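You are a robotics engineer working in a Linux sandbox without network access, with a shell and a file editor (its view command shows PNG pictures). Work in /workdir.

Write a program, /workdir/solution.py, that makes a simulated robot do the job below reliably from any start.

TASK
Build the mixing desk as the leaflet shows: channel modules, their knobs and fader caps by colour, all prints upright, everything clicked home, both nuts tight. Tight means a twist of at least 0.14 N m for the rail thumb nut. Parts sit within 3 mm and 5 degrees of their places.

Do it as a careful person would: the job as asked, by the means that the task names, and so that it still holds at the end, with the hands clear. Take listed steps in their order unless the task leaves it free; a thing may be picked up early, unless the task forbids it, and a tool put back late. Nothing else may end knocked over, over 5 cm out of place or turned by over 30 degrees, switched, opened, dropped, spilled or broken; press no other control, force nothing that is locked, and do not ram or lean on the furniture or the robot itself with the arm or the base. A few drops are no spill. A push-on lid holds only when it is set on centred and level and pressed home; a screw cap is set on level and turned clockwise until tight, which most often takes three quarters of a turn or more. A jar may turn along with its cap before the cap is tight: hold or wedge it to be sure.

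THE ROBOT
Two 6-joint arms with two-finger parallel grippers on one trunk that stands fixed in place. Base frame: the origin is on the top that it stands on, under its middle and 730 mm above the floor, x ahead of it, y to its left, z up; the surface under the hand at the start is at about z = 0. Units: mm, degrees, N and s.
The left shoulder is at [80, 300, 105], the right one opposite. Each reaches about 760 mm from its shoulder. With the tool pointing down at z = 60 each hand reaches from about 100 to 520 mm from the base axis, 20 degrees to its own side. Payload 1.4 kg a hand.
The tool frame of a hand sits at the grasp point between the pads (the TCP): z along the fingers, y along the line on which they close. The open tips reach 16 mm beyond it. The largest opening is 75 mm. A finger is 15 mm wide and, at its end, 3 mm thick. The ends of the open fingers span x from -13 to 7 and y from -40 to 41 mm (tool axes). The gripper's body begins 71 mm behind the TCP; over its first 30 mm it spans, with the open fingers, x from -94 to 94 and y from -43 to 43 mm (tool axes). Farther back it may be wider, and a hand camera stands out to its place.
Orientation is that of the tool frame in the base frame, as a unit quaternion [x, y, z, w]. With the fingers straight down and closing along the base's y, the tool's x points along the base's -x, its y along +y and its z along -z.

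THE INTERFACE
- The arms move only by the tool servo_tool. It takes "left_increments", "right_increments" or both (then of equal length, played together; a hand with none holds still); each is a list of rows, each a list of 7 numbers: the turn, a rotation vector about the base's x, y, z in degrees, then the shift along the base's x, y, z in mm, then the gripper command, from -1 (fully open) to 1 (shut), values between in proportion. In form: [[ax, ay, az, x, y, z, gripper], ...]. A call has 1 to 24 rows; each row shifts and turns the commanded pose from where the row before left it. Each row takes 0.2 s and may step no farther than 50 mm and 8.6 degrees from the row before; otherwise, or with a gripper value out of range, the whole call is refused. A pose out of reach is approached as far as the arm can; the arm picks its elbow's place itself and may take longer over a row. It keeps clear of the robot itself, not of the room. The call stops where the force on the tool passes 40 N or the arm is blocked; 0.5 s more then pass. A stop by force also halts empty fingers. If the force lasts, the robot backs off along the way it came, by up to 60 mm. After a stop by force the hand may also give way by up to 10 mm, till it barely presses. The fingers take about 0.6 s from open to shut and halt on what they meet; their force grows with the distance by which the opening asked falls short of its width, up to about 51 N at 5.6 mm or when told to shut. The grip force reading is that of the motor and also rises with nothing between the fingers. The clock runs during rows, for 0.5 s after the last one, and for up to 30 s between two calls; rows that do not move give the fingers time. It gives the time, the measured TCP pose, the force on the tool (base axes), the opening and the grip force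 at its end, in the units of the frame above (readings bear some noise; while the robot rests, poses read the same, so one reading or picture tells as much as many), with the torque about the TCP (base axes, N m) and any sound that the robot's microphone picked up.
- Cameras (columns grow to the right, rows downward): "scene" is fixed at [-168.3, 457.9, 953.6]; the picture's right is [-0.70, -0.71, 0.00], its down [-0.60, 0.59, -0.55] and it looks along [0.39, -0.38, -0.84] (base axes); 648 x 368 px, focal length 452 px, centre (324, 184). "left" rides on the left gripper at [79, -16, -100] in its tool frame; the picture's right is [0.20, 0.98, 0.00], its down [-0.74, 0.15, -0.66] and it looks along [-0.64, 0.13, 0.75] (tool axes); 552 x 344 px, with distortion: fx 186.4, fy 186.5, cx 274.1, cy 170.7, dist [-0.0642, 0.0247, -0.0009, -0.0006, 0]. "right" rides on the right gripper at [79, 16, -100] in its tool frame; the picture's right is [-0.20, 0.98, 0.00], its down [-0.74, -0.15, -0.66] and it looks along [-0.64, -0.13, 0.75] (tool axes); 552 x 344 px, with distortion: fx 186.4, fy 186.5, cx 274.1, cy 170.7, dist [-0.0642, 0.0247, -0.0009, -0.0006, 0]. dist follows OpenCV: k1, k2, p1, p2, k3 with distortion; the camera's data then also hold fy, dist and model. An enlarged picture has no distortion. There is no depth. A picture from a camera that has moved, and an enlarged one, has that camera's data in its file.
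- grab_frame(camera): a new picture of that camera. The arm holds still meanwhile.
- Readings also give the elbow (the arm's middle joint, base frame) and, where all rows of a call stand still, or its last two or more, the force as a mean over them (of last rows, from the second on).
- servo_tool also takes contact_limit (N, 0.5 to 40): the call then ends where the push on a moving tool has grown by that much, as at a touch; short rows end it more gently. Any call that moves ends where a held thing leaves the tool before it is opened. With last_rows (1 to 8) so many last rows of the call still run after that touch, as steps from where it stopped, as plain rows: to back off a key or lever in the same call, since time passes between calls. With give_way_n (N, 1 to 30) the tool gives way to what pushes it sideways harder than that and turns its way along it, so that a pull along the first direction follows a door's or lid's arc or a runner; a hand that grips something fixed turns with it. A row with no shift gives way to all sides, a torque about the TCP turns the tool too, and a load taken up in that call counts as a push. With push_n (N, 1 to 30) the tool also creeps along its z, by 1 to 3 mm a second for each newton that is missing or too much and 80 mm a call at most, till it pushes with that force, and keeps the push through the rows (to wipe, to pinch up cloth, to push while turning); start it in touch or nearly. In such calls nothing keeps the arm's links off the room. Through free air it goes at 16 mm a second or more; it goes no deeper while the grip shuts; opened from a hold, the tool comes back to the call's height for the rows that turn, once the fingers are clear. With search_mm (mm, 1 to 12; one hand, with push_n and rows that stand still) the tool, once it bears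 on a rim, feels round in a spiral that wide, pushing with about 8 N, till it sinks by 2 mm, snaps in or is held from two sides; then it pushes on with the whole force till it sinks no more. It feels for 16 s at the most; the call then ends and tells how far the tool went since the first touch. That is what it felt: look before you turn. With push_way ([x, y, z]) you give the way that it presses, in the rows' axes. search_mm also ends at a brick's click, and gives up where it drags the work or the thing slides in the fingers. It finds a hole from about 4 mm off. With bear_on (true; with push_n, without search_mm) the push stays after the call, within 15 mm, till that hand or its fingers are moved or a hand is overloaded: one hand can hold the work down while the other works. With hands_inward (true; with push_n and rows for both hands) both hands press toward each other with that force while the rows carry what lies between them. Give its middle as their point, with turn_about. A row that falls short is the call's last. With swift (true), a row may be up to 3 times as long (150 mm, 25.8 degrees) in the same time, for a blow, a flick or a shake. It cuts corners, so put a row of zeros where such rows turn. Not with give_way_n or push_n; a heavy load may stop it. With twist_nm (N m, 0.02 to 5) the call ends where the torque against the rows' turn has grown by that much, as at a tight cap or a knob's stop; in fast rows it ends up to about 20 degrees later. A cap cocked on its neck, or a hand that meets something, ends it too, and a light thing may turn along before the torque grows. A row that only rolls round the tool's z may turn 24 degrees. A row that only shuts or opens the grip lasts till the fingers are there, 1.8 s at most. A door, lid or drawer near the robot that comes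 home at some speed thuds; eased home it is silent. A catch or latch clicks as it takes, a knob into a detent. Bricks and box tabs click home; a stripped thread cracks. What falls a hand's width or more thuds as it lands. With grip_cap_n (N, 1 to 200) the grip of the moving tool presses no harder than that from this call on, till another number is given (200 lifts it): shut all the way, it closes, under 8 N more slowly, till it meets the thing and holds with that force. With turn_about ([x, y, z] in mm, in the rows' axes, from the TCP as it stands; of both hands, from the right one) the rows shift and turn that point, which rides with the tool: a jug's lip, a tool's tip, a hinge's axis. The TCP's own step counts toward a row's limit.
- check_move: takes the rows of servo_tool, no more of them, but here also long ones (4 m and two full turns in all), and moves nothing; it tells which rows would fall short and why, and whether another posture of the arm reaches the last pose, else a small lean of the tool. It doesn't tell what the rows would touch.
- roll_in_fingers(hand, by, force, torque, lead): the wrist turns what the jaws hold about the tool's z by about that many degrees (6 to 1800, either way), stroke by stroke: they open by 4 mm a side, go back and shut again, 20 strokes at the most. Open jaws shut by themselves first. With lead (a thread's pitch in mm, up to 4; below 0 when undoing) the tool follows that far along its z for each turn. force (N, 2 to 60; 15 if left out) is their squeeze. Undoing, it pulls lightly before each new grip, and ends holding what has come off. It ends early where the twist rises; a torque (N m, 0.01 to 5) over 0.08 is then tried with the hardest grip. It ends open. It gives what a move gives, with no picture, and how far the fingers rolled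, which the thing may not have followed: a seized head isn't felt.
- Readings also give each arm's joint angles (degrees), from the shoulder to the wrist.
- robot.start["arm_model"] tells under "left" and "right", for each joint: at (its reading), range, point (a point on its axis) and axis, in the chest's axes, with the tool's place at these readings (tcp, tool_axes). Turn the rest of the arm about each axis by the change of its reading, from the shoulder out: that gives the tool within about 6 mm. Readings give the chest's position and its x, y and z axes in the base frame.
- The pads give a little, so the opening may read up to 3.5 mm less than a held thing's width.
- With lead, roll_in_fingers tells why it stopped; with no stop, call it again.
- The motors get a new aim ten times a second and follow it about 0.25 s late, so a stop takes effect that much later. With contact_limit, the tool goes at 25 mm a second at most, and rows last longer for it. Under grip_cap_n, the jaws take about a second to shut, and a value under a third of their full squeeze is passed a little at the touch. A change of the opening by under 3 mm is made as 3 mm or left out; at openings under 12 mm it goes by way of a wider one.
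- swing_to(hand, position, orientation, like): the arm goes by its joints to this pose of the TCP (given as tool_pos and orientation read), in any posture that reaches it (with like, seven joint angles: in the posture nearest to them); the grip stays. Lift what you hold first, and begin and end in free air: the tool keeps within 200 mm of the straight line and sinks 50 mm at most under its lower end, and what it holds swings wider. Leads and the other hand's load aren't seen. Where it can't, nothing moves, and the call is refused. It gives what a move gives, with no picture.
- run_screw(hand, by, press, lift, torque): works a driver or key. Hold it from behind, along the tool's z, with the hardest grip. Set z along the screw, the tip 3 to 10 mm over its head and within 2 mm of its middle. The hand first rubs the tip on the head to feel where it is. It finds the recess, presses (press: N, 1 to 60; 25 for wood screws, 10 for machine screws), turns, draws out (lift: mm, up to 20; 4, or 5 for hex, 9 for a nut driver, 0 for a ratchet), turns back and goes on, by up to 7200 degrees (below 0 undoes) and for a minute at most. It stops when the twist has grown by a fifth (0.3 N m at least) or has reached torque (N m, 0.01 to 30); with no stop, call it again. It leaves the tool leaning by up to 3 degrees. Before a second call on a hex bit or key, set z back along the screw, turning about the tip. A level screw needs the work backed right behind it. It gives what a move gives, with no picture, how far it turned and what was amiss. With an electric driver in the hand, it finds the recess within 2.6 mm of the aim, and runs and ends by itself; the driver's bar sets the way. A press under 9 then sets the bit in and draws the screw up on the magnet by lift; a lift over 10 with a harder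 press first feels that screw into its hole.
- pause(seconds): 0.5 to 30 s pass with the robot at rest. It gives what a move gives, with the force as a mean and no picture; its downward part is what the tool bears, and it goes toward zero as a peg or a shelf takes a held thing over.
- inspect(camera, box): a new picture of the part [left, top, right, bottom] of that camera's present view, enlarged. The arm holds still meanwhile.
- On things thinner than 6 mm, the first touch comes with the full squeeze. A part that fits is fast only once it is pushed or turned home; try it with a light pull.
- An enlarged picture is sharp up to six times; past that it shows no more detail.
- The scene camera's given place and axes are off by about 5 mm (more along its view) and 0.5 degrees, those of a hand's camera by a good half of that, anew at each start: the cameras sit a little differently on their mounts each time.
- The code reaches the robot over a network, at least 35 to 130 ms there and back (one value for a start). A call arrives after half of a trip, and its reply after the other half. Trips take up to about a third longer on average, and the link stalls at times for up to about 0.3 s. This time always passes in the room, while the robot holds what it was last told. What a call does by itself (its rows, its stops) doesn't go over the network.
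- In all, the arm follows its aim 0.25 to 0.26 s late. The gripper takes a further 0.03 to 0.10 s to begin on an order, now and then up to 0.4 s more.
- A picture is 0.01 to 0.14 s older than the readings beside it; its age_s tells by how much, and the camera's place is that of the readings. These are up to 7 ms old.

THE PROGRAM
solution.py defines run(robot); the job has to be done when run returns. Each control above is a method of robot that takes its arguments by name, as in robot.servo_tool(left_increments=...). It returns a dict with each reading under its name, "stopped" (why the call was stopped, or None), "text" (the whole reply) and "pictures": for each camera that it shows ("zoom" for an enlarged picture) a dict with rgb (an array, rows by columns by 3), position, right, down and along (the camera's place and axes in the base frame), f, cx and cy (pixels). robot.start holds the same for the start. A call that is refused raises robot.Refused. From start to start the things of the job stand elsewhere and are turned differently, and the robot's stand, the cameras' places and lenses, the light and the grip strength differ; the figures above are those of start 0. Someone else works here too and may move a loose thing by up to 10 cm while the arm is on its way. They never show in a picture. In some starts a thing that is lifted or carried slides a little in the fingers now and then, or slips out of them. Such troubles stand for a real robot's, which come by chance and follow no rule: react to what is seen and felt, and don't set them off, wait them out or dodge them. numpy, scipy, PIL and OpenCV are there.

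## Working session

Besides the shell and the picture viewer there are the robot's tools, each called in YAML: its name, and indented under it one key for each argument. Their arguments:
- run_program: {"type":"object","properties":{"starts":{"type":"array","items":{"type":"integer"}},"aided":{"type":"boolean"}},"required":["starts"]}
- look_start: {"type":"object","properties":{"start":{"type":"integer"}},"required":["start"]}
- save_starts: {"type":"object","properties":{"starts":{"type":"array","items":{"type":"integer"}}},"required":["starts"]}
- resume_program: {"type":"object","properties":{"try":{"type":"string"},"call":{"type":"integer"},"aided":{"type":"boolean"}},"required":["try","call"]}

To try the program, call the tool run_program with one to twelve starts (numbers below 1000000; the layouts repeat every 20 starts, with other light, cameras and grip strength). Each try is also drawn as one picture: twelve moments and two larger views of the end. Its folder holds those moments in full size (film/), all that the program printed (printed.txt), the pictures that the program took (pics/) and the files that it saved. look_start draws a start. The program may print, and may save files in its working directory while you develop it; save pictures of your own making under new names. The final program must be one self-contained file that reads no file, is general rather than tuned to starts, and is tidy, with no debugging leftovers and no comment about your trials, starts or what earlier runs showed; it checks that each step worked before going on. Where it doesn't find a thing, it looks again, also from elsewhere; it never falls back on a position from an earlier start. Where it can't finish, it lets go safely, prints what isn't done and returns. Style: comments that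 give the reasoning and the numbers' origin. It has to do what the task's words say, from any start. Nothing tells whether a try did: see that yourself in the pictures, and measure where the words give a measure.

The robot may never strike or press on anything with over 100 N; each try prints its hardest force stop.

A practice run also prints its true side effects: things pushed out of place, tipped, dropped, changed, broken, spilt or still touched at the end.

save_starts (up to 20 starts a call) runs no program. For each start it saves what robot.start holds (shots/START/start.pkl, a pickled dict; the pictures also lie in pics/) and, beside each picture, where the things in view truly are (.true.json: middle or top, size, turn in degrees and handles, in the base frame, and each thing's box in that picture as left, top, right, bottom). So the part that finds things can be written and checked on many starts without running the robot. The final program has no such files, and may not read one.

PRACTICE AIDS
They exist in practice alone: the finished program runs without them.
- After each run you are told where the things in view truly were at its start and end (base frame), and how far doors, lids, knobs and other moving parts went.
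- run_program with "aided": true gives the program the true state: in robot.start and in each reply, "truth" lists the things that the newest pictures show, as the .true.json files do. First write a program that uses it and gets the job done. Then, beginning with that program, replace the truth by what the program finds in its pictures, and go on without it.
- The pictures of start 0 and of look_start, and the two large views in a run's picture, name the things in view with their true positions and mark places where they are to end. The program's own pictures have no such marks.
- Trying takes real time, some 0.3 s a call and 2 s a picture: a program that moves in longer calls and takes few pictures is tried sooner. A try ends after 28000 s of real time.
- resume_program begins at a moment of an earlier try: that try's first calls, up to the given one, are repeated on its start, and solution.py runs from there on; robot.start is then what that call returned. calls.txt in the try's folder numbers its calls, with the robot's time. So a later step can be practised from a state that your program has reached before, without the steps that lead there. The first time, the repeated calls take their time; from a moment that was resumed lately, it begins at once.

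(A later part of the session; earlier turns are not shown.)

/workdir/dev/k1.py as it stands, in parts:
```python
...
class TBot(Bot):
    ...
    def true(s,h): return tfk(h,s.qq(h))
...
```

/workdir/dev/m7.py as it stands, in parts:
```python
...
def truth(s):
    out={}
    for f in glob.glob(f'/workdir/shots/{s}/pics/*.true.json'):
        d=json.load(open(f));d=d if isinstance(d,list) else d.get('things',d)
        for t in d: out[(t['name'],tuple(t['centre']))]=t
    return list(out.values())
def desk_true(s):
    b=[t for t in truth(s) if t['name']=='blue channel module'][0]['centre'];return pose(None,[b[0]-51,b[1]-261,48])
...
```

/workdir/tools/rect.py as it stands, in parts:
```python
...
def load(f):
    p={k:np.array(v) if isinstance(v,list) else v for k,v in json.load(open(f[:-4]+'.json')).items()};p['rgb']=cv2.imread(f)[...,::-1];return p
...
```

```bash
cd /workdir && cat dev/k0.py dev/k1.py dev/k2.py dev/cal0.py dev/cal2.py dev/cal4.py
```

```text
import numpy as np, pickle, time
from scipy.spatial.transform import Rotation as Rot
def Rx(a): a=np.radians(a);c,s=np.cos(a),np.sin(a);return np.array([[1,0,0],[0,c,-s],[0,s,c]])
def Ry(a): a=np.radians(a);c,s=np.cos(a),np.sin(a);return np.array([[c,0,s],[0,1,0],[-s,0,c]])
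def Rz(a): a=np.radians(a);c,s=np.cos(a),np.sin(a);return np.array([[c,-s,0],[s,c,0],[0,0,1]])
def pose(R=None,p=(0,0,0)):
    T=np.eye(4);T[:3,3]=p
    if R is not None:T[:3,:3]=R
    return T
def inv(T): return pose(T[:3,:3].T,-T[:3,:3].T@T[:3,3])
def rv(R): return np.degrees(Rot.from_matrix(R).as_rotvec())
def rm(v): return Rot.from_rotvec(np.radians(v)).as_matrix()
SIDE={'left':1,'right':-1}
def canon(h,j):
    q=np.array([j[0],j[1],j[3],j[4],j[5]-90,j[6]],float)
    if h=='left': q[[0,4,5]]*=-1
    return q
def fk(h,q):
    R=Rz(q[0]);p=np.array([60,300*SIDE[h],105.])+R@[20,0,0]
    R=R@Ry(q[1]);p=p+R@[0,0,264]
    R=R@Ry(q[2]);p=p+R@[-60,0,245]
    R=R@Ry(q[3]);p=p+R@[0,0,74]
    R=R@Rx(q[4])@Rz(q[5]);p=p+R@[44,0,166.3]
    return pose(R,p)
LO=np.array([-148,-88,2,-88,-88,-118.]);HI=np.array([148,118,175,88,88,118.])
def ik(h,T):
    R=T[:3,:3];w=T[:3,3]-R@[44,0,166.3]-[60,300*SIDE[h],105]
    a1=np.degrees(np.arctan2(w[1],w[0]));M=Rz(-a1)@R
    a5=np.degrees(np.arcsin(np.clip(-M[1,2],-1,1)));pit=np.degrees(np.arctan2(M[0,2],M[2,2]))%360
    a6=np.degrees(np.arctan2(M[1,0],M[1,1]))
    r=np.hypot(w[0],w[1])-20-74*np.sin(np.radians(pit));z=w[2]-74*np.cos(np.radians(pit))
    L2=np.hypot(245,60);c=(r*r+z*z-264**2-L2**2)/(2*264*L2)
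    if abs(c)>1:return None
    e=np.arccos(c);a2=np.degrees(np.arctan2(r,z)-np.arctan2(L2*np.sin(e),264+L2*np.cos(e)))
    a3=np.degrees(e+np.arctan2(60,245))
    return np.array([a1,a2,a3,pit-a2-a3,a5,a6])
def ok(q,m=2): return q is not None and (q>LO+m).all() and (q<HI-m).all()
DOWN=Ry(180)
def tp(p,yaw=0,pitch=0,side=0):
    return pose(Rz(yaw)@Ry(-pitch)@Rx(side)@DOWN,p)
class Bot:
    def __init__(s,robot):
        s.r=robot;s.last=robot.start;s.log=[];s.grip={'left':-1,'right':-1}
        s.cmd={h:s.read(h) for h in SIDE};s.t0=time.time()
    def q(s,h): return canon(h,s.last[h+'_joint angles'])
    def read(s,h): return pose(Rot.from_quat(s.last[h+'_orientation']).as_matrix(),s.last[h+'_tool_pos'])
    def rows(s,h,rows,**k):
        for i in range(0,len(rows),24):
            s.last=s.r.servo_tool(**{h+'_increments':[list(map(float,r)) for r in rows[i:i+24]]},**k)
            for r in rows[i:i+24]:
                s.cmd[h]=pose(rm(r[:3])@s.cmd[h][:3,:3],s.cmd[h][:3,3]+r[3:6])
            if s.last['stopped']: print('STOP',s.last['stopped']);break
        return s.last
    def line(s,h,T,mm=25,deg=7,**k):
        A=s.cmd[h];d=T[:3,3]-A[:3,3];w=rv(T[:3,:3]@A[:3,:3].T)
        n=int(max(1,np.ceil(np.linalg.norm(d)/mm),np.ceil(np.linalg.norm(w)/deg)))
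        return s.rows(h,[np.r_[w/n,d/n,s.grip[h]]]*n,**k)
    def joint(s,h,T,**k):
        a=ik(h,s.cmd[h]);b=ik(h,T);assert ok(b,1),b
        n=1
        while True:
            P=[fk(h,a+(b-a)*i/n) for i in range(n+1)]
            rows=[np.r_[rv(B[:3,:3]@A[:3,:3].T),B[:3,3]-A[:3,3],s.grip[h]] for A,B in zip(P,P[1:])]
            if max(max(np.linalg.norm(r[:3])/8,np.linalg.norm(r[3:6])/35) for r in rows)<1:break
            n+=1
        return s.rows(h,rows,**k)
    def err(s,h):
        M=s.read(h);C=s.cmd[h]
        return np.r_[M[:3,3]-C[:3,3],rv(M[:3,:3]@C[:3,:3].T)].round(1)
    def snap(s,h,box=None,tag=''):
        r=s.r.grab_frame(camera=h) if box is None else s.r.inspect(camera=h,box=[float(b) for b in box])
        p=list(r['pictures'].values())[0]
        s.log.append(dict(cam=h,box=box,pic=p,last={k:v for k,v in s.last.items() if k not in('pictures','text')},cmd=dict(s.cmd),tag=tag,truth=r.get('truth')))
        return p
    def save(s): pickle.dump(s.log,open('log.pkl','wb'));print('real',time.time()-s.t0)
from cal2 import *
CAL={'left':np.r_[0,.63,.46,-.34,1.09,2.09, .35,-.71,.53,.83,-1.71,-3.7, .34,-1.11,.25,13.23,-1.84,-7.58, 0,.2,.09,.5,.54,.03],
'right':np.r_[0,.09,-.28,-4.68,-1.63,1.06,-.06,.18,.13,.55,2.01,-3.02,-.45,-.62,-.67,-7.68,-1.84,-5.43,0,.25,.48,.02,.22,.13]}
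def tfk(h,q):
    x=CAL[h];B=pose(None,[60,300*SIDE[h],64])
    return B@pose(rm(x[12:15]),x[15:18])@inv(B)@fk(h,q+x[:6]+x[18:24]*grav(q))
def tik(h,T):
    x=CAL[h];B=pose(None,[60,300*SIDE[h],64]);q=ik(h,B@inv(pose(rm(x[12:15]),x[15:18]))@inv(B)@T)
    return None if q is None else q-x[:6]-x[18:24]*grav(q-x[:6])
class TBot(Bot):
    def qq(s,h):
        q=s.q(h);T=fk(h,q);T[:3,3]=s.last[h+'_tool_pos'];q2=ik(h,T);return q if q2 is None else q2
    def true(s,h): return tfk(h,s.qq(h))
    def cam(s,h): return s.true(h)@mount(h)@pose(rm(CAL[h][6:9]),CAL[h][9:12])
    def go(s,h,T,**k): return s.joint(h,fk(h,tik(h,T)),**k)
    def lin(s,h,T,**k): return s.line(h,fk(h,tik(h,T)),**k)
    def zoom(s,h,P,z=6,tag=''):
        p=withT(s.r.start['pictures'][h],s.cam(h));u,v=proj(p,np.array(P,float));w,hh=276/z,172/z
        u=np.clip(u,w,552-w);v=np.clip(v,hh,344-hh)
        p=s.snap(h,[u-w,v-hh,u+w,v+hh],tag);s.log[-1].update(C=s.cam(h),T=s.true(h));return p
    def wide(s,h,tag=''):
        p=s.snap(h,None,tag);s.log[-1].update(C=s.cam(h),T=s.true(h));return p
    def grab(s,h,g,n=1,**k):
        s.grip[h]=g;return s.rows(h,[[0,0,0,0,0,0,g]]*n,**k)
    def say(s,h,m=''):
        L=s.last;ex=[l for l in L['text'].split('\n') if not l.startswith(('left_','right_','chest','time_s')) and 'joints allow' not in l]
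        print(m,s.true(h)[:3,3].round(1),'e',s.err(h),'F',L[h+'_ft_force'],'M',L[h+'_torque'],'op',L[h+'_opening'],L[h+'_grip_force'],ex)
def G(w): return 1-2*w/75
import k1,k0,pickle
from k1 import TBot,G,tik,tfk
from k0 import tp,ok
from core import *
S11=pickle.load(open('/workdir/runs/008_start11/log.pkl','rb'))
DESK=desk_shape();D0=pose(None,[340,22,40])
class VBot(TBot):
    def __init__(s,robot,g=(-1,-1)):
        super().__init__(robot);s.grip={'left':g[0],'right':g[1]};s.n=0
        s.wide0=pickle.load(open('/workdir/shots/11/start.pkl','rb'))['pictures'];s.dC={'left':np.eye(4),'right':np.eye(4)}
    def see(s,h,P=None,z=3,tag=''):
        C=s.cam(h);box=None
        if P is not None:
            u,v=View(s.wide0[h],C).project(np.array(P,float));w,hh=276/z,172/z
            u=np.clip(u,w,552-w);v=np.clip(v,hh,344-hh);box=[u-w,v-hh,u+w,v+hh]
        p=s.snap(h,box,tag);s.log[-1].update(C=C,T=s.true(h));s.pic=p
        Cz=C
        if box is not None:
            R0=s.read(h)[:3,:3]@k1.mount(h)[:3,:3];Rp=np.c_[p['right'],p['down'],p['along']]
            if norm(rotvec(Rp@R0.T))>1: print('ZOOM TURNED',rotvec(Rp@R0.T))
        return View(p,C,[(hand_shape(s.last[h+'_opening']+.5),s.true(h))])
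    def show(s,v,items,name=None):
        s.n+=1;cv2.imwrite(name or f'ov{s.n:02d}.png',draw(v,items,1.5))
    def say(s,h,m=''):
        L=s.last;ex=[l for l in L['text'].split('\n') if l and not l.startswith(('left_','right_','chest','time_s')) and 'joints allow' not in l]
        print(m,f"t{L['time_s']:.0f}",s.true(h)[:3,3].round(1),'e',s.err(h)[:3],'F',L[h+'_ft_force'],L.get(h+'_mean force',''),'op',L[h+'_opening'],ex)
    def still(s,h,n=1,**k): return s.rows(h,[[0,0,0,0,0,0,s.grip[h]]]*n,**k)
    def by(s,h,d,n=1,w=(0,0,0),**k): return s.rows(h,[[*(np.array(w)/n),*(np.array(d)/n),s.grip[h]]]*n,**k)
    def fix(s,h,T):
        """shift command by the gap between true pose and T"""
        A=s.true(h);return s.by(h,T[:3,3]-A[:3,3],1,rotvec(T[:3,:3]@A[:3,:3].T))
    def pick(s,h,S,T0,grasp,w,spread,z=5,fixed=()):
        """grasp: tool pose in the part's frame"""
        s.grip[h]=G(w);T=T0;A=T@grasp
        s.go(h,shifted(A,[0,0,70]));vs=[]
        for up in (45,22):
            s.lin(h,shifted(T@grasp,[0,0,up]));vs=[s.see(h,apply(T,S.centre),z)];f=fit([(S,T)],vs,spread);T=f.T;print('seen',T[:3,3],round(f.score,2))
        s.lin(h,T@grasp,mm=10);s.fix(h,T@grasp);s.grab(h,1);s.say(h,'shut');B=s.true(h)
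        rel=inv(B)@T;s.by(h,[0,0,70],4)
        B=s.true(h);v=s.see(h,apply(B@rel,S.centre),z);f=fit([(S,B@rel)],[v],leeway(1.5,1.5));print('rel',rel[:3,3],(inv(B)@f.T)[:3,3],round(f.score,2));s.show(v,[(S,f.T)])
        return inv(B)@f.T
    def meas(s,h,S,rel,seat,fixed=(),z=2,show=False):
        T=s.true(h);v=s.see(h,apply(T@rel,[0,0,0]),z)
        items=[(DESK,D0)]+[(a,D0@b) for a,b in fixed];v.blockers+=[(S,T@rel)]+items
        v.blockers=[x for x in v.blockers if x[0] is not DESK]
        g=fit(items,[v],leeway(.3,1.5),pivot=apply(D0,seat[:3,3]))
        if show: s.show(v,[(S,T@rel)]+[(a,g.T@inv(D0)@b) for a,b in items])
        return step_between(g.T@seat,T@rel,(T@rel)[:3,3]),g
    def align(s,h,S,rel,seat,off,fixed=(),tol=.3,z=2,rot_=(1,1,1)):
        for it in range(10):
            e,g=s.meas(h,S,rel,seat,fixed,z,it==0);d=np.array(off)-e[3:]
            if norm(d[:2])<tol and abs(d[2])<1: break
            P=(s.true(h)@rel)[:3,3];C=s.cmd[h];w=-e[:3]*rot_*(it<2)
            s.line(h,nudged(C,np.r_[w,d*[.9,.9,.7]],C[:3,3]+P-s.true(h)[:3,3]))
        print('aligned',it,e,round(g.score,2),g.count);return e
    def dip(s,h,mm):
        q=k0.ik(h,s.cmd[h]);r=norm(s.cmd[h][:2,3]-[60,300*k0.SIDE[h]])-20;q[1]+=np.degrees(mm/r);s.line(h,k0.fk(h,q),mm=2)
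    def heard(s): return [l for l in s.last['text'].split('\n') if l.startswith('heard')]
import sys;sys.path[:0]=['/workdir/tools','/workdir/dev']
from rect import *
from k0 import *
from scipy.optimize import least_squares
from scipy.ndimage import map_coordinates,gaussian_filter1d
np.set_printoptions(suppress=True,linewidth=200,precision=2)
OFF=.5
# rects: cx,cy,lx,ly,polarity
def rects(P):
    R=[]
    for i in range(4):
        R.append((-36,113-52*i,P['sl'],P['sw'],1));R.append((-36,113-52*i,P['sl']-P['e'],P['sw']-P['e'],-1))
        R.append((P['tx'],113-52*i+P['ty'],P['tl'],P['tw'],2))
    R+= [(P['bx'],P['by'],P['sw'],P['bl'],1),(P['bx'],P['by'],P['sw']-P['e'],P['bl']-P['e'],-1)]
    R+= [(P['mx'],P['my'],P['ml'],P['sw'],1),(P['mx'],P['my'],P['ml']-P['e'],P['sw']-P['e'],-1)]
    return R
P0=dict(sl=78,sw=10.4,e=6.8,tx=-103.6,ty=0,tl=11.4,tw=34.4,bx=85,by=31,bl=48.2,mx=71,my=-104,ml=36.2)
def samples(P):
    X=[];N=[];pol=[]
    for (cx,cy,lx,ly,s),(_,_,ax,ay,_) in zip(rects(P),rects(P0)):
        for sg in(-1,1):
            for t in np.linspace(-.36,.36,max(1,int(ax/4))) if ax>8 else [0]: X.append([cx+t*lx,cy+sg*ly/2,0]);N.append([0,sg,0]);pol.append(s)
            for t in np.linspace(-.36,.36,max(1,int(ay/4))) if ay>8 else [0]: X.append([cx+sg*lx/2,cy+t*ly,0]);N.append([sg,0,0]);pol.append(s)
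    return np.array(X,float),np.array(N,float),np.array(pol)
def camT(p): 
    R=np.stack([p['right'],p['down'],p['along']],1);u,_,v=np.linalg.svd(R);return pose(u@v,p['position'])
def withT(p,T): q=dict(p);q.update(position=T[:3,3],right=T[:3,0],down=T[:3,1],along=T[:3,2]);return q
def upd(T,x): return pose(rm(x[:3])@T[:3,:3],T[:3,3]+x[3:])
def tmpl(s):
    im=np.zeros((int(240*s),int(300*s)),np.float32)
    for cx,cy,lx,ly,k in rects(P0):
        if k>0: cv2.rectangle(im,(int((150-cy-ly/2)*s),int((120-cx-lx/2)*s)),(int((150-cy+ly/2)*s),int((120-cx+lx/2)*s)),1 if k==1 else .6,-1)
    return im
def feat(p):
    g=p['rgb'].max(2).astype(np.float32);return g
def measure(p,T,P,L):
    X,N,pol=samples(P);q=withT(p,T);g=cv2.GaussianBlur(feat(p),(0,0),.6)
    uv=proj(q,X);t=proj(q,X+np.cross(N,[0,0,1.]))-uv;t/=np.linalg.norm(t,axis=1)[:,None];n=np.stack([-t[:,1],t[:,0]],1)
    n*=np.sign(((proj(q,X+N)-uv)*n).sum(1))[:,None]
    s=np.arange(-L-1,L+1.01,.25);pts=uv[:,None]+n[:,None]*s[None,:,None]
    pr=map_coordinates(g,[pts[...,1]-OFF,pts[...,0]-OFF],order=3,mode='nearest')
    d=-(pr[:,4:]-pr[:,:-4])*np.sign(pol)[:,None];d=gaussian_filter1d(d,1.5,axis=1);ss=s[2:-2];i=np.arange(len(d))
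    pk=np.zeros_like(d);pk[:,1:-1]=np.where((d[:,1:-1]>=d[:,:-2])&(d[:,1:-1]>d[:,2:]),d[:,1:-1],0)
    k=np.clip(np.argmax(pk*np.exp(-(ss/L/1.5)**2),1),1,len(ss)-2);o=ss[k]+.25*np.clip(.5*(d[i,k-1]-d[i,k+1])/(d[i,k-1]-2*d[i,k]+d[i,k+1]-1e-9),-1,1);d=pk
    good=(d[i,k]>12)&(uv[:,0]>3)&(uv[:,0]<g.shape[1]-3)&(uv[:,1]>3)&(uv[:,1]<g.shape[0]-3)&((X-T[:3,3])@T[:3,2]>20)
    return good,uv+n*o[:,None],n
def fit(p,T,P,Ls=(6,4,3,2,1.5,1.5)):
    X=samples(P)[0]
    for L in Ls:
        good,m,n=measure(p,T,P,L)
        if good.sum()<40:return T,None
        f=lambda x:((proj(withT(p,upd(T,x)),X[good])-m[good])*n[good]).sum(1)
        r=least_squares(f,np.zeros(6),loss='cauchy',f_scale=L/4);T=upd(T,r.x)
    return T,(good,m,n,r.fun)
def coarse(p,T):
    s=.5;best=None;tm=cv2.GaussianBlur(tmpl(s),(0,0),1.5);g=feat(p);hp=np.clip(g-cv2.medianBlur(p['rgb'].max(2),21),0,60)
    for dx in (-3,0,3):
     for dy in (-3,0,3):
      for a in (-4,0,4):
        T1=upd(T,np.r_[dx,dy,a,0,0,0]);q=withT(p,T1);q['rgb']=hp[...,None]
        X,Y=np.meshgrid(np.arange(170,-170,-1/s),np.arange(200,-200,-1/s),indexing='ij');W=np.stack([X,Y,X*0],-1);uv=proj(q,W).astype(np.float32);uv[(W-T1[:3,3])@T1[:3,2]<30]=-9
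        im=cv2.GaussianBlur(cv2.remap(hp,uv[...,0],uv[...,1],cv2.INTER_LINEAR),(0,0),1.)
        c=cv2.matchTemplate(im,tm,cv2.TM_CCOEFF_NORMED);_,v,_,l=cv2.minMaxLoc(c)
        if best is None or v>best[0]: best=(v,upd(T1,np.r_[0,0,0,-(50-l[1]/s),-(50-l[0]/s),0]))
    return best
if __name__=='__main__':
  out={}
  for run in sys.argv[1:]:
    log=pickle.load(open(f'/workdir/runs/{run}/log.pkl','rb'));D=pose(None,[340,22,40]);res=[]
    for e in log:
        p=e['pic'];T0=inv(D)@camT(p);v,T=coarse(p,T0);T,m=fit(p,T,P0)
        if m is None: print('fail');continue
        inl=(abs(m[3])<.6).sum()
        res.append(dict(h=e['cam'],q=canon(e['cam'],e['last'][e['cam']+'_joint angles']),T=T,T0=T0,inl=inl,n=m[0].sum(),p=p,rms=np.median(abs(m[3]))))
    print(run,[(int(r['inl']),int(r['n'])) for r in res])
    out[run]=res
  pickle.dump(out,open('/workdir/dev/cal0.pkl','wb'))
from cal0 import *
out=pickle.load(open('/workdir/dev/cal1.pkl','rb'))
def mount(h):
    s=SIDE[h];r=np.array([.203*s,.979,0]);a=np.array([-.643,.134*s,.754]);a/=np.linalg.norm(a);r-=a*(r@a);r/=np.linalg.norm(r)
    return pose(np.stack([r,np.cross(a,r),a],1),[79,-16.4*s,-100.4])
def grav(q):
    # gravity moment arms about j2,j3,j4,j5,j6 for a mass at the hand
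    R=Ry(q[1]);p3=R@[0,0,264];R=R@Ry(q[2]);p4=p3+R@[-60,0,245];R=R@Ry(q[3]);p5=p4+R@[0,0,74];a5=R[:,0];R=R@Rx(q[4])@Rz(q[5]);c=p5+R@[15,0,70]
    g=np.array([0,0,-1.])
    return np.array([0,(c[0]+.8*p4[0]+p3[0])/1000,(c[0]-p3[0]+.8*(p4[0]-p3[0]))/500,(c[0]-p4[0])/150,np.cross(c-p5,g)@a5/70,np.cross(c-p5,g)@R[:,2]/15])
def model(h,q,x,use):
    qq=q+x[:6]+x[12:18]*grav(q)*use[0]+use[1]*x[18:24]*np.tanh(grav(q)*20)+use[2]*x[24:30]*(q-[0,0,90,70,0,0])/100
    return pose(rm(x[30:33]*use[3]))@fk(h,qq)@mount(h)@pose(rm(x[6:9]),x[9:12])
if __name__=='__main__':
 for run,R in out.items():
  R=[r for r in R if r['inl']>280]
  for use in ((0,0,0,0),(1,0,0,0),(1,1,0,0),(1,0,1,0),(1,1,1,1)):
    def f(x):
        o=[];D=pose(Rz(x[-1]),x[-4:-1]+[340,22,40])
        for r in R:
            k=0 if r['h']=='left' else 33
            M=model(r['h'],r['q'],x[k:k+33],use);T=D@r['T'];c=(inv(T)@D)[:3,3];c=np.r_[c,1]
            o.append(np.r_[rv(M[:3,:3]@T[:3,:3].T)*3,(M@c-T@c)[:3]])
        return np.r_[np.ravel(o),x*.03]
    s=least_squares(f,np.zeros(70),loss='soft_l1',f_scale=.5,max_nfev=15);e=s.fun[:-70].reshape(-1,6)/[3,3,3,1,1,1]
    print(run,use,len(R),'med',np.median(abs(e),0),'rms',np.sqrt((e**2).mean(0)),'desk',s.x[-4:])
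    for k in(0,33):print('   ',s.x[k:k+6],s.x[k+6:k+12],*[s.x[k+12+6*i:k+18+6*i][:6 if i<3 else 3] for i in range(4) if use[i]])
from cal2 import *
def chain(h,q):
    F=[];T=pose(None,[60,300*SIDE[h],64]);F.append(T)
    T=T@pose(Rz(q[0]))@pose(None,[20,0,41]);F.append(T)
    T=T@pose(Ry(q[1]))@pose(None,[0,0,264]);F.append(T)
    T=T@pose(Ry(q[2]))@pose(None,[-60,0,245]);F.append(T)
    T=T@pose(Ry(q[3]))@pose(None,[0,0,74]);F.append(T)
    T=T@pose(Rx(q[4]));F.append(T);T=T@pose(Rz(q[5]))@pose(None,[44,0,166.3]);F.append(T@mount(h));return F
def mod2(h,q,x):
    g=grav(q);qq=q+x[:6]+x[18:24]*g+x[24:30]*np.tanh(g*20)+x[30:36]*(q-[0,0,90,70,0,0])/100
    F=chain(h,qq);T=F[-1]@pose(rm(x[6:9]),x[9:12]);B=F[0]
    return B@pose(rm(x[12:15]),x[15:18])@inv(B)@T
for run,RR in out.items():
  for h in SIDE:
    R=[r for r in RR if r['h']==h and r['inl']>280];D=pose(None,[340,22,40])
    for name,idx in (('base',[]),('grav',range(19,24)),('lash',range(25,30)),('scale',range(30,36)),('all',range(19,36))):
        I=[1,2,3,4,5]+list(range(6,18))+list(idx)
        def f(y):
            x=np.zeros(36);x[I]=y;o=[]
            for r in R:
                M=mod2(h,r['q'],x);T=D@r['T'];c=np.r_[(inv(T)@D)[:3,3],1]
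                o.append(np.r_[rv(M[:3,:3]@T[:3,:3].T)*3,(M@c-T@c)[:3]])
            return np.r_[np.ravel(o),y*.03]
        y=np.zeros(len(I));w=1
        for it in range(7):
            r0=f(y)
            if it in(0,2): J=np.stack([(f(y+np.eye(len(I))[i]*.01)-r0)/.01 for i in range(len(I))],1)
            if it>1:
                e=np.linalg.norm(r0[:-len(I)].reshape(-1,6),axis=1);w=np.r_[np.repeat(1/np.sqrt(1+(e/1.)**2),6),np.ones(len(I))]
            else: w=np.ones(len(r0))
            y-=np.linalg.lstsq(J*w[:,None],r0*w,rcond=None)[0]
        e=f(y)[:-len(I)].reshape(-1,6)/[3,3,3,1,1,1]
        print(run[-2:],h[0],name,'rms',1.48*np.median(abs(e),0),'off',y[:5],'mnt',y[5:11],'base',y[11:17],y[17:])
```

```bash
cd /workdir && cat dev/m7.py dev/m8.py tools/tab.py tools/mont.py solution.py; python3 -c "
import json
d=json.load(open([f for f in __import__('glob').glob('shots/0/pics/*scene*true.json')][0]))
for t in (d if isinstance(d,list) else d.get('things',d)): print(t)
" | cut -c1-420 | head -60
```

```text
from core import *
import json
def camT(p):
    u,_,v=np.linalg.svd(np.c_[p['right'],p['down'],p['along']]);return pose(u@v,p['position'])
def truth(s):
    out={}
    for f in glob.glob(f'/workdir/shots/{s}/pics/*.true.json'):
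        d=json.load(open(f));d=d if isinstance(d,list) else d.get('things',d)
        for t in d: out[(t['name'],tuple(t['centre']))]=t
    return list(out.values())
def desk_true(s):
    b=[t for t in truth(s) if t['name']=='blue channel module'][0]['centre'];return pose(None,[b[0]-51,b[1]-261,48])
def furn(P):
    z=-38;a=np.radians(P['lean']);top=(P['lx']+P['lh']*np.sin(a),z+P['lh']*np.cos(a));y=span(P['ly'],P['lw'])
    S=[box((P['bx0'],P['bx1']),(P['by0'],P['by1']),(z-10,z)),Solid(rectangle((P['lx'],P['lx']+3),y,z),rectangle((top[0],top[0]+3),y,top[1]))]
    S+=[box(span(x,P['rw']),(P['r0'],P['r1']),(z,z+P['rh']),hue=WOOD) for x in (P['rx0'],P['rx1'])]
    S+=[box(span(x,P['qw']),(P['q0'],P['q1']),(z,z+P['rh']),hue=WOOD) for x in (P['qx0'],P['qx1'])]
    S+=[box(span(P['ax'],P['aw']),span(P['ay'],P['aw']),(z,z+P['ah']),hue=WOOD)]
    return Shape(S,[],6.03)
P=dict(bx0=-168,bx1=330,by0=-349,by1=401,lean=20,lx=165,lh=297,ly=26,lw=420,rw=8,r0=175,r1=410,rh=13,rx0=-8,rx1=88,qw=7,q0=-335,q1=-280,qx0=92,qx1=116,ax=25,ay=-319,aw=28,ah=20)
if __name__=='__main__':
    ims=[]
    for s in (0,3,7,9,10,14):
        st=pickle.load(open(f'/workdir/shots/{s}/start.pkl','rb'));p=st['pictures']['scene'];v=View(p,camT(p));D=desk_true(s)
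        ims.append(draw(v,[(furn(P),D),(desk_shape(),D)],1.3))
    sheet(ims,3)
from m7 import *
P.update(lean=28,lh=300,bx1=335)
sets=[]
for s in range(20):
    st=pickle.load(open(f'/workdir/shots/{s}/start.pkl','rb'));p=st['pictures']['scene'];v=View(p,inv(desk_true(s))@camT(p))
    f=fit([(furn(P),np.eye(4)),(desk_shape(),np.eye(4))],[v],leeway(.4,9));sets.append([[v],f.T])
C1=pickle.load(open('cal1.pkl','rb'))
S2=[[[View(r['p'],r['T'],[(hand_shape(78),r['T']@inv(__import__('k1').mount(r['h'])))])],np.eye(4)] for k in C1 for r in C1[k][::3] if r['inl']>300]
for k in range(2): P=pfit(furn,P,['bx0','by0','by1','lx','ly','lw','rw','r0','rh','rx0','rx1','qw','q0','q1','qx0','qx1','ax','ay','aw','ah'],S2,leeway(.02,.1),iters=5,reach=(5,4,3,2))
for k in range(3): P=pfit(furn,P,['lean','lh','bx1','r1'],sets,leeway(.2,2),iters=5,reach=(5,4,3,2))
sheet([draw(s[0][0],[(furn(P),s[1])],1.3) for s in sets[:3]]+[draw(s[0][0],[(furn(P),s[1])],1.5) for s in S2[::4][:9]],3)
import json,collections,pickle
D=collections.defaultdict(list)
for s in range(20):
    seen={}
    for c in ('scene','left','right'):
        for t in json.load(open(f'shots/{s}/pics/000_{c}.true.json'))['things']:
            seen[(t['name'],tuple(t['centre']))]=t
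    for (n,c),t in seen.items(): D[n].append((s,t))
    d=pickle.load(open(f'shots/{s}/start.pkl','rb'))
    print(s,len(seen),d['left_tool_pos'],d['left_orientation'],d['right_tool_pos'],d['right_orientation'])
for n,l in sorted(D.items()):
    print(n,l[0][1]['size'],set(k for s,t in l for k in t))
    print('  '+'; '.join(f"{s}:{t['centre'][0]:.0f},{t['centre'][1]:.0f},{t['centre'][2]:.0f} y{t['yaw']:.0f}"+(f" T{t['tilt']}" if t['tilt'] else '') for s,t in l))
import sys,cv2,numpy as np
def mont(files,cols,out,scale=1.0):
    ims=[cv2.imread(f) for f in files]
    h=max(i.shape[0] for i in ims); w=max(i.shape[1] for i in ims)
    rows=(len(ims)+cols-1)//cols
    M=np.zeros((rows*h,cols*w,3),np.uint8)
    for k,(i,f) in enumerate(zip(ims,files)):
        r,c=divmod(k,cols); M[r*h:r*h+i.shape[0],c*w:c*w+i.shape[1]]=i
        cv2.putText(M,f[-34:],(c*w+3,r*h+12),0,0.4,(255,0,255),1)
    if scale!=1: M=cv2.resize(M,None,fx=scale,fy=scale,interpolation=cv2.INTER_AREA if scale<1 else cv2.INTER_CUBIC)
    cv2.imwrite(out,M)
if __name__=='__main__':
    mont(sys.argv[4:],int(sys.argv[1]),sys.argv[3],float(sys.argv[2]))
import sys;sys.path.insert(0,'/workdir/dev')
from k2 import *
def run(robot):
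    b=VBot(robot);h='right';S=knob_shape((8.9,8.1),17,6.95,PAINTS['red'],1)
    rel=b.pick(h,S,pose(None,[233,-214,4]),tp([0,0,21],0),34,leeway(.2,[3,3,1]),6)
    seat=pose(None,[*PHONES_SHAFT,11.3]);b.go(h,D0@shifted(seat,[0,0,25])@inv(rel));b.lin(h,D0@shifted(seat,[0,0,3])@inv(rel))
    for off in (2.6,2.0,1.5,1.0,.5,0):
        b.align(h,S,rel,seat,[0,off,1.5],rot_=(1,1,0));b.dip(h,4);done=False
        for k in range(3):
            b.by(h,[0,0,-3],2);e,g=b.meas(h,S,rel,seat);print(off,e[3:],b.last[h+'_ft_force'],b.heard())
        if e[5]<-3: break
        b.by(h,[0,0,13],3)
    for k in range(5):
        b.by(h,[0,0,-3],2);e,g=b.meas(h,S,rel,seat);print(off,e[3:],b.last[h+'_ft_force'],b.heard())
        if b.heard():break
    b.by(h,[0,0,3]);b.grab(h,G(34));b.by(h,[0,0,30],3);v=b.see(h,apply(D0@seat,[0,0,0]),6);f=fit([(S,D0@shifted(seat,[0,0,-10]))],[v],leeway(.5,2));print(f.T[:3,3]);b.show(v,[(S,f.T)])
    b.save()
{'name': 'module clamp rail', 'centre': [138.0, -37.0, 10.0], 'size': [196.0, 18.0, 20.0], 'yaw': -60.0, 'tilt': 0, 'foot_top_z': [0.0, 20.0], 'box': [369, 165, 394, 237]}
{'name': 'red channel module', 'centre': [429.0, 346.0, 34.0], 'size': [34.0, 142.0, 43.0], 'yaw': -90.0, 'tilt': 0, 'foot_top_z': [12.0, 55.0], 'box': [158, 199, 204, 244]}
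{'name': 'red channel knob', 'centre': [289.0, -183.0, 19.0], 'size': [18.0, 18.0, 17.0], 'yaw': 35.0, 'tilt': 0, 'foot_top_z': [10.0, 27.0], 'box': [372, 126, 379, 135]}
{'name': 'green channel module', 'centre': [429.0, 407.0, 34.0], 'size': [34.0, 142.0, 43.0], 'yaw': -90.0, 'tilt': 0, 'foot_top_z': [12.0, 55.0], 'box': [136, 213, 182, 262]}
{'name': 'yellow channel module', 'centre': [429.0, 224.0, 34.0], 'size': [34.0, 142.0, 43.0], 'yaw': -90.0, 'tilt': 0, 'foot_top_z': [12.0, 55.0], 'box': [215, 173, 224, 181]}
{'name': 'green channel knob', 'centre': [198.0, -160.0, 9.0], 'size': [18.0, 18.0, 17.0], 'yaw': -89.0, 'tilt': 87, 'foot_top_z': [-3.0, 21.0], 'box': [391, 153, 400, 161]}
{'name': 'green fader cap', 'centre': [275.0, 325.0, 18.0], 'size': [16.0, 24.0, 16.0], 'yaw': 24.0, 'tilt': 0, 'foot_top_z': [10.0, 26.0], 'box': [223, 252, 235, 265]}
{'name': 'yellow fader cap', 'centre': [293.0, 407.0, 18.0], 'size': [16.0, 24.0, 16.0], 'yaw': -95.0, 'tilt': 0, 'foot_top_z': [10.0, 26.0], 'box': [188, 271, 200, 285]}
{'name': 'blue channel module', 'centre': [429.0, 285.0, 34.0], 'size': [34.0, 142.0, 43.0], 'yaw': -90.0, 'tilt': 0, 'foot_top_z': [12.0, 55.0], 'box': [180, 182, 217, 227]}
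{'name': 'blue channel knob', 'centre': [234.0, -235.0, 19.0], 'size': [18.0, 18.0, 17.0], 'yaw': 102.0, 'tilt': 0, 'foot_top_z': [10.0, 27.0], 'box': [401, 127, 408, 136]}
{'name': 'blue fader cap', 'centre': [317.0, 365.0, 18.0], 'size': [16.0, 24.0, 16.0], 'yaw': 115.0, 'tilt': 0, 'foot_top_z': [10.0, 26.0], 'box': [196, 252, 210, 264]}
{'name': 'yellow channel knob', 'centre': [244.0, -344.0, 9.0], 'size': [18.0, 18.0, 17.0], 'yaw': -7.0, 'tilt': 90, 'foot_top_z': [-2.0, 20.0], 'box': [422, 106, 431, 114]}
{'name': 'rail thumb nut', 'centre': [408.0, -210.0, 18.0], 'size': [22.0, 22.0, 15.0], 'yaw': 174.0, 'tilt': 0, 'foot_top_z': [10.0, 25.0], 'box': [347, 97, 355, 106]}
{'name': 'rail thumb nut', 'centre': [433.0, -258.0, 18.0], 'size': [22.0, 22.0, 15.0], 'yaw': -13.0, 'tilt': 0, 'foot_top_z': [10.0, 25.0], 'box': [352, 84, 360, 92]}
{'name': 'level meter module', 'centre': [483.0, -183.0, 29.0], 'size': [52.0, 38.0, 33.0], 'yaw': -90.0, 'tilt': 0, 'foot_top_z': [12.0, 45.0], 'box': [314, 79, 336, 100]}
{'name': 'plug-in battery pack', 'centre': [464.0, -342.0, 24.0], 'size': [70.0, 34.0, 37.0], 'yaw': 83.0, 'tilt': 28, 'foot_top_z': [-10.0, 58.0], 'box': [356, 58, 380, 74]}
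```

View /workdir/start0/pics/000_scene.png

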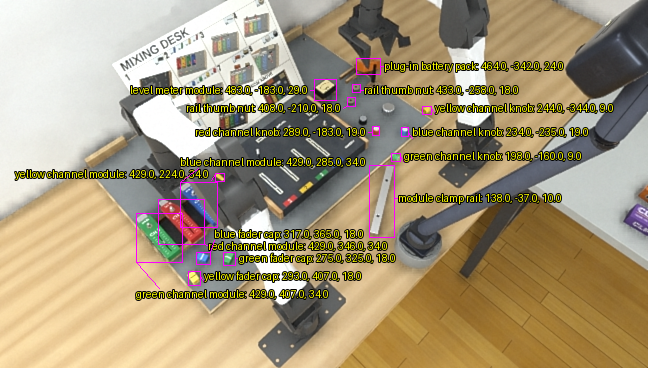

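```bash
cd /workdir && python3 - <<'E'
import sys;sys.path.insert(0,'dev')
from m7 import *
import collections
D=collections.defaultdict(list)
for s in range(20):
    o=desk_true(s)[:3,3]
    for t in truth(s): D[t['name']].append((s,t,o))
print([(s,*desk_true(s)[:2,3].astype(int).tolist()) for s in range(20)])
for n,l in sorted(D.items()):
    print(n,l[0][1]['size'])
    print('  '+'; '.join(f"{s}:{t['centre'][0]:.0f},{t['centre'][1]:.0f},{t['centre'][2]:.0f} y{t['yaw']:.0f}"+(f" T{t['tilt']}" if t['tilt'] else '') for s,t,o in l))
E
```

```text
[(0, 378, 24), (1, 378, -76), (2, 378, -76), (3, 378, -76), (4, 378, 24), (5, 378, 24), (6, 378, -76), (7, 328, 74), (8, 378, -76), (9, 378, 124), (10, 378, -176), (11, 328, 24), (12, 328, 74), (13, 378, 24), (14, 378, -276), (15, 378, -76), (16, 378, -76), (17, 328, 74), (18, 378, -76), (19, 328, -76)]
blue channel knob [18.0, 18.0, 17.0]
  0:234,-235,19 y102; 1:273,-360,19 y-90; 2:273,-360,19 y-90; 3:189,-354,9 y90 T87; 4:197,-248,9 y-170; 5:295,-260,19 y99; 6:273,-360,19 y-90; 7:215,-178,19 y-142; 8:224,-327,19 y48; 9:228,-149,19 y101; 10:273,-460,19 y-90; 11:207,-258,19 y10; 12:180,-220,19 y-1; 13:236,-257,19 y134; 14:221,-532,19 y-149; 15:282,-354,19 y-88; 17:223,-210,19 y-90; 18:238,-353,19 y-72; 19:145,-349,9 y-77 T90
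blue channel module [34.0, 142.0, 43.0]
  0:429,285,34 y-90; 1:429,185,34 y-90; 2:429,185,34 y-90; 3:429,185,34 y-90; 4:429,285,34 y-90; 5:429,285,34 y-90; 6:429,185,34 y-90; 7:379,335,34 y-90; 8:429,185,34 y-90; 9:429,385,34 y-90; 10:429,85,34 y-90; 11:379,285,34 y-90; 12:379,335,34 y-90; 13:429,285,34 y-90; 14:429,-15,34 y-90; 15:429,185,34 y-90; 16:429,185,34 y-90; 17:379,335,34 y-90; 18:429,185,34 y-90; 19:379,185,34 y-90
blue fader cap [16.0, 24.0, 16.0]
  0:317,365,18 y115; 1:254,230,18 y15; 3:233,289,18 y-107; 4:219,365,18 y-142; 6:256,249,18 y-27; 7:213,404,18 y34; 8:293,246,18 y-100; 9:229,415,18 y38; 10:200,135,15 y-114 T33; 12:175,404,18 y6; 13:240,316,18 y-39; 14:253,68,18 y45; 15:225,232,18 y-4; 16:293,246,18 y-100; 17:133,394,8 y153; 18:258,242,18 y-54
green channel knob [18.0, 18.0, 17.0]
  0:198,-160,9 y-89 T87; 1:239,-225,19 y147; 2:233,-232,19 y2; 3:233,-263,19 y-116; 4:166,-165,9 y117 T180; 5:196,-113,9 y46; 7:142,-71,9 y-89 T90; 8:227,-210,19 y117; 10:210,-388,19 y-79; 11:165,-156,19 y11; 12:182,-82,19 y80; 14:234,-486,19 y59; 15:273,-266,19 y-90; 17:210,-136,19 y8; 18:225,-236,19 y-67; 19:126,-245,9 y44
green channel module [34.0, 142.0, 43.0]
  0:429,407,34 y-90; 1:429,307,34 y-90; 2:429,307,34 y-90; 3:406,335,26 y90 T94; 4:429,407,34 y-90; 5:429,407,34 y-90; 6:429,307,34 y-90; 7:379,457,34 y-90; 8:421,331,27 y67 T90; 9:407,544,25 y90 T83; 10:416,225,32 y-66 T2; 11:379,407,34 y-90; 12:379,457,34 y-90; 13:429,407,34 y-90; 14:429,107,34 y-90; 15:429,307,34 y-90; 16:429,307,34 y-90; 17:379,457,34 y-90; 18:429,307,34 y-90; 19:379,307,34 y-90
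green fader cap [16.0, 24.0, 16.0]
  0:275,325,18 y24; 1:198,205,14 y124 T28; 3:316,174,18 y153; 4:219,239,18 y40; 5:215,300,18 y-166; 6:319,187,18 y85; 7:265,314,18 y37; 8:220,202,18 y-130; 9:308,394,18 y-21; 10:227,56,18 y-5; 11:199,271,18 y21; 13:239,263,18 y121; 14:270,-12,18 y157; 15:277,185,18 y-152; 16:199,229,14 y-55 T29; 17:217,329,18 y131; 18:241,198,18 y178; 19:142,166,8 y30 T90
headphone level knob [24.0, 24.0, 17.0]
  2:353,-263,19 y92; 16:329,-259,19 y-142
level meter module [52.0, 38.0, 33.0]
  0:483,-183,29 y-90; 1:521,-320,27 y66; 2:483,-283,29 y-90; 3:483,-283,29 y-90; 4:483,-183,29 y-90; 5:483,-183,29 y-90; 6:496,-275,29 y-55; 7:477,-148,25 y173 T23; 8:483,-283,29 y-90; 9:483,-83,29 y-90; 10:471,-384,29 y52; 11:433,-183,29 y-90; 12:433,-133,29 y-90; 13:533,-196,27 y-179; 14:557,-508,27 y-5; 15:483,-283,29 y-90; 16:448,-282,25 y-135 T23; 17:433,-133,29 y-90; 18:483,-283,29 y-90; 19:433,-283,29 y-90
module clamp rail [196.0, 18.0, 20.0]
  0:138,-37,10 y-60; 1:145,-44,10 y-80; 2:139,-117,10 y104; 3:139,-91,10 y-69; 4:171,12,9 y77 T90; 5:169,7,16 y58 T6; 6:162,-61,16 y-43 T5; 7:129,89,17 y-122 T7; 8:179,-20,10 y89; 9:193,60,10 y-87; 10:152,-71,10 y-93; 11:101,62,10 y91; 12:140,55,18 y117 T8; 13:183,52,17 y59 T7; 14:174,-44,10 y87; 15:194,-40,17 y-105 T12; 16:180,-123,17 y-131 T6; 17:132,22,16 y73 T9; 18:177,30,17 y58 T6; 19:113,-58,10 y86
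plug-in battery pack [70.0, 34.0, 37.0]
  0:464,-342,24 y83 T28; 2:380,-340,29 y89; 5:538,-280,27 y67 T90; 6:557,-390,29 y-65; 8:477,-356,30 y-91 T6; 9:558,-136,29 y130; 11:498,-264,29 y96; 12:495,-252,29 y121; 13:542,-351,16 y-176 T33; 16:563,-466,17 y43 T90; 17:515,-272,29 y31; 18:578,-301,29 y2; 19:474,-413,26 y-58 T35
rail thumb nut [22.0, 22.0, 15.0]
  0:408,-210,18 y174; 0:433,-258,18 y-13; 1:403,-275,18 y-90; 1:403,-335,18 y-90; 2:403,-275,18 y-90; 2:430,-328,18 y130; 3:403,-275,18 y-90; 3:403,-335,18 y-90; 4:403,-175,18 y-90; 4:438,-238,18 y-120; 5:416,-157,18 y-133; 5:383,-250,18 y156; 6:429,-272,18 y-176; 6:426,-361,18 y29; 7:395,-122,18 y128; 7:388,-164,18 y160; 8:403,-275,18 y-90; 8:432,-326,18 y-94; 9:403,-75,18 y-90; 9:380,-115,18 y-83; 10:400,-364,18 y-2; 10:402,-422,18 y32; 11:377,-163,18 y-122; 11:353,-235,18 y-90; 12:389,-109,18 y86; 12:407,-192,18 y155; 13:423,-161,18 y-57; 13:446,-246,18 y179; 14:431,-453,18 y-161; 14:403,-535,18 y-90; 15:384,-294,18 y-144; 15:428,-327,18 y129; 16:370,-254,18 y0; 16:411,-359,18 y-135; 17:374,-144,18 y-105; 17:343,-203,18 y41; 18:431,-278,18 y159; 18:439,-387,18 y110; 19:353,-275,18 y-90; 19:379,-312,18 y178
red channel knob [18.0, 18.0, 17.0]
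  0:289,-183,19 y35; 1:228,-273,19 y116; 2:195,-301,9 y89 T90; 3:273,-313,19 y-90; 4:248,-195,19 y155; 5:266,-191,19 y-59; 6:231,-308,19 y-78; 7:161,-160,19 y45; 8:299,-307,19 y109; 9:193,-121,9 y94 T90; 10:216,-436,19 y-135; 11:223,-213,19 y-90; 12:249,-179,19 y60; 13:262,-219,19 y-86; 14:273,-513,19 y-90; 15:237,-290,19 y31; 17:179,-184,19 y78; 18:273,-313,19 y-90; 19:186,-309,19 y67
red channel module [34.0, 142.0, 43.0]
  0:429,346,34 y-90; 1:429,246,34 y-90; 2:429,246,34 y-90; 3:429,246,34 y-90; 4:429,346,34 y-90; 5:429,346,34 y-90; 6:429,246,34 y-90; 7:379,396,34 y-90; 8:429,246,34 y-90; 9:429,446,34 y-90; 10:429,146,34 y-90; 11:379,346,34 y-90; 12:379,396,34 y-90; 13:429,346,34 y-90; 14:429,46,34 y-90; 15:429,246,34 y-90; 16:429,246,34 y-90; 17:379,396,34 y-90; 18:429,246,34 y-90; 19:379,246,34 y-90
red fader cap [16.0, 24.0, 16.0]
  1:199,68,14 y-101 T42; 2:231,37,18 y164; 3:271,114,18 y-17; 4:193,178,8 y-108; 5:210,202,18 y55; 6:189,156,8 y7; 7:148,211,14 y-75 T37; 8:211,148,18 y-174; 9:322,308,18 y113; 10:261,17,18 y21; 11:214,218,18 y177; 12:193,209,18 y174; 13:281,229,18 y-146; 14:304,-66,18 y179; 15:224,85,18 y64; 16:224,116,18 y-49; 19:243,124,18 y-82
stub aerial [13.0, 13.0, 91.0]
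  2:403,-395,59 y-90; 11:353,-295,59 y-90; 16:403,-395,59 y-90
yellow channel knob [18.0, 18.0, 17.0]
  0:244,-344,9 y-7 T90; 1:268,-391,19 y6; 2:222,-402,19 y175; 3:213,-411,19 y47; 4:207,-339,9 y155; 5:295,-303,19 y83; 6:223,-395,19 y41; 7:165,-257,19 y-20; 9:239,-198,19 y-88; 10:217,-520,19 y133; 11:222,-352,9 y5 T87; 12:226,-293,9 y161; 13:245,-295,19 y100; 14:244,-627,19 y-152; 15:283,-439,9 y40; 16:230,-416,19 y82; 17:245,-294,9 y-76; 18:273,-407,19 y-90; 19:253,-428,19 y-62
yellow channel module [34.0, 142.0, 43.0]
  0:429,224,34 y-90; 1:429,124,34 y-90; 2:429,124,34 y-90; 3:429,124,34 y-90; 4:429,224,34 y-90; 5:429,224,34 y-90; 6:429,124,34 y-90; 7:379,274,34 y-90; 8:429,124,34 y-90; 9:429,324,34 y-90; 10:429,24,34 y-90; 11:379,224,34 y-90; 12:379,274,34 y-90; 13:429,224,34 y-90; 14:429,-76,34 y-90; 15:429,124,34 y-90; 16:429,124,34 y-90; 17:379,274,34 y-90; 18:429,124,34 y-90; 19:379,124,34 y-90
yellow fader cap [16.0, 24.0, 16.0]
  0:293,407,18 y-95; 1:237,294,18 y124; 3:293,307,18 y-95; 4:221,407,18 y133; 5:199,419,14 y-127 T30; 6:319,322,18 y51; 7:244,488,14 y-26 T32; 8:257,320,18 y175; 9:199,466,14 y43 T30; 10:246,198,18 y-165; 12:145,473,8 y29 T90; 13:190,370,8 y163; 14:317,84,18 y176; 15:262,283,18 y-94; 16:295,287,18 y4; 17:182,439,18 y1; 18:227,311,18 y50; 19:223,355,8 y-86 T90
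```

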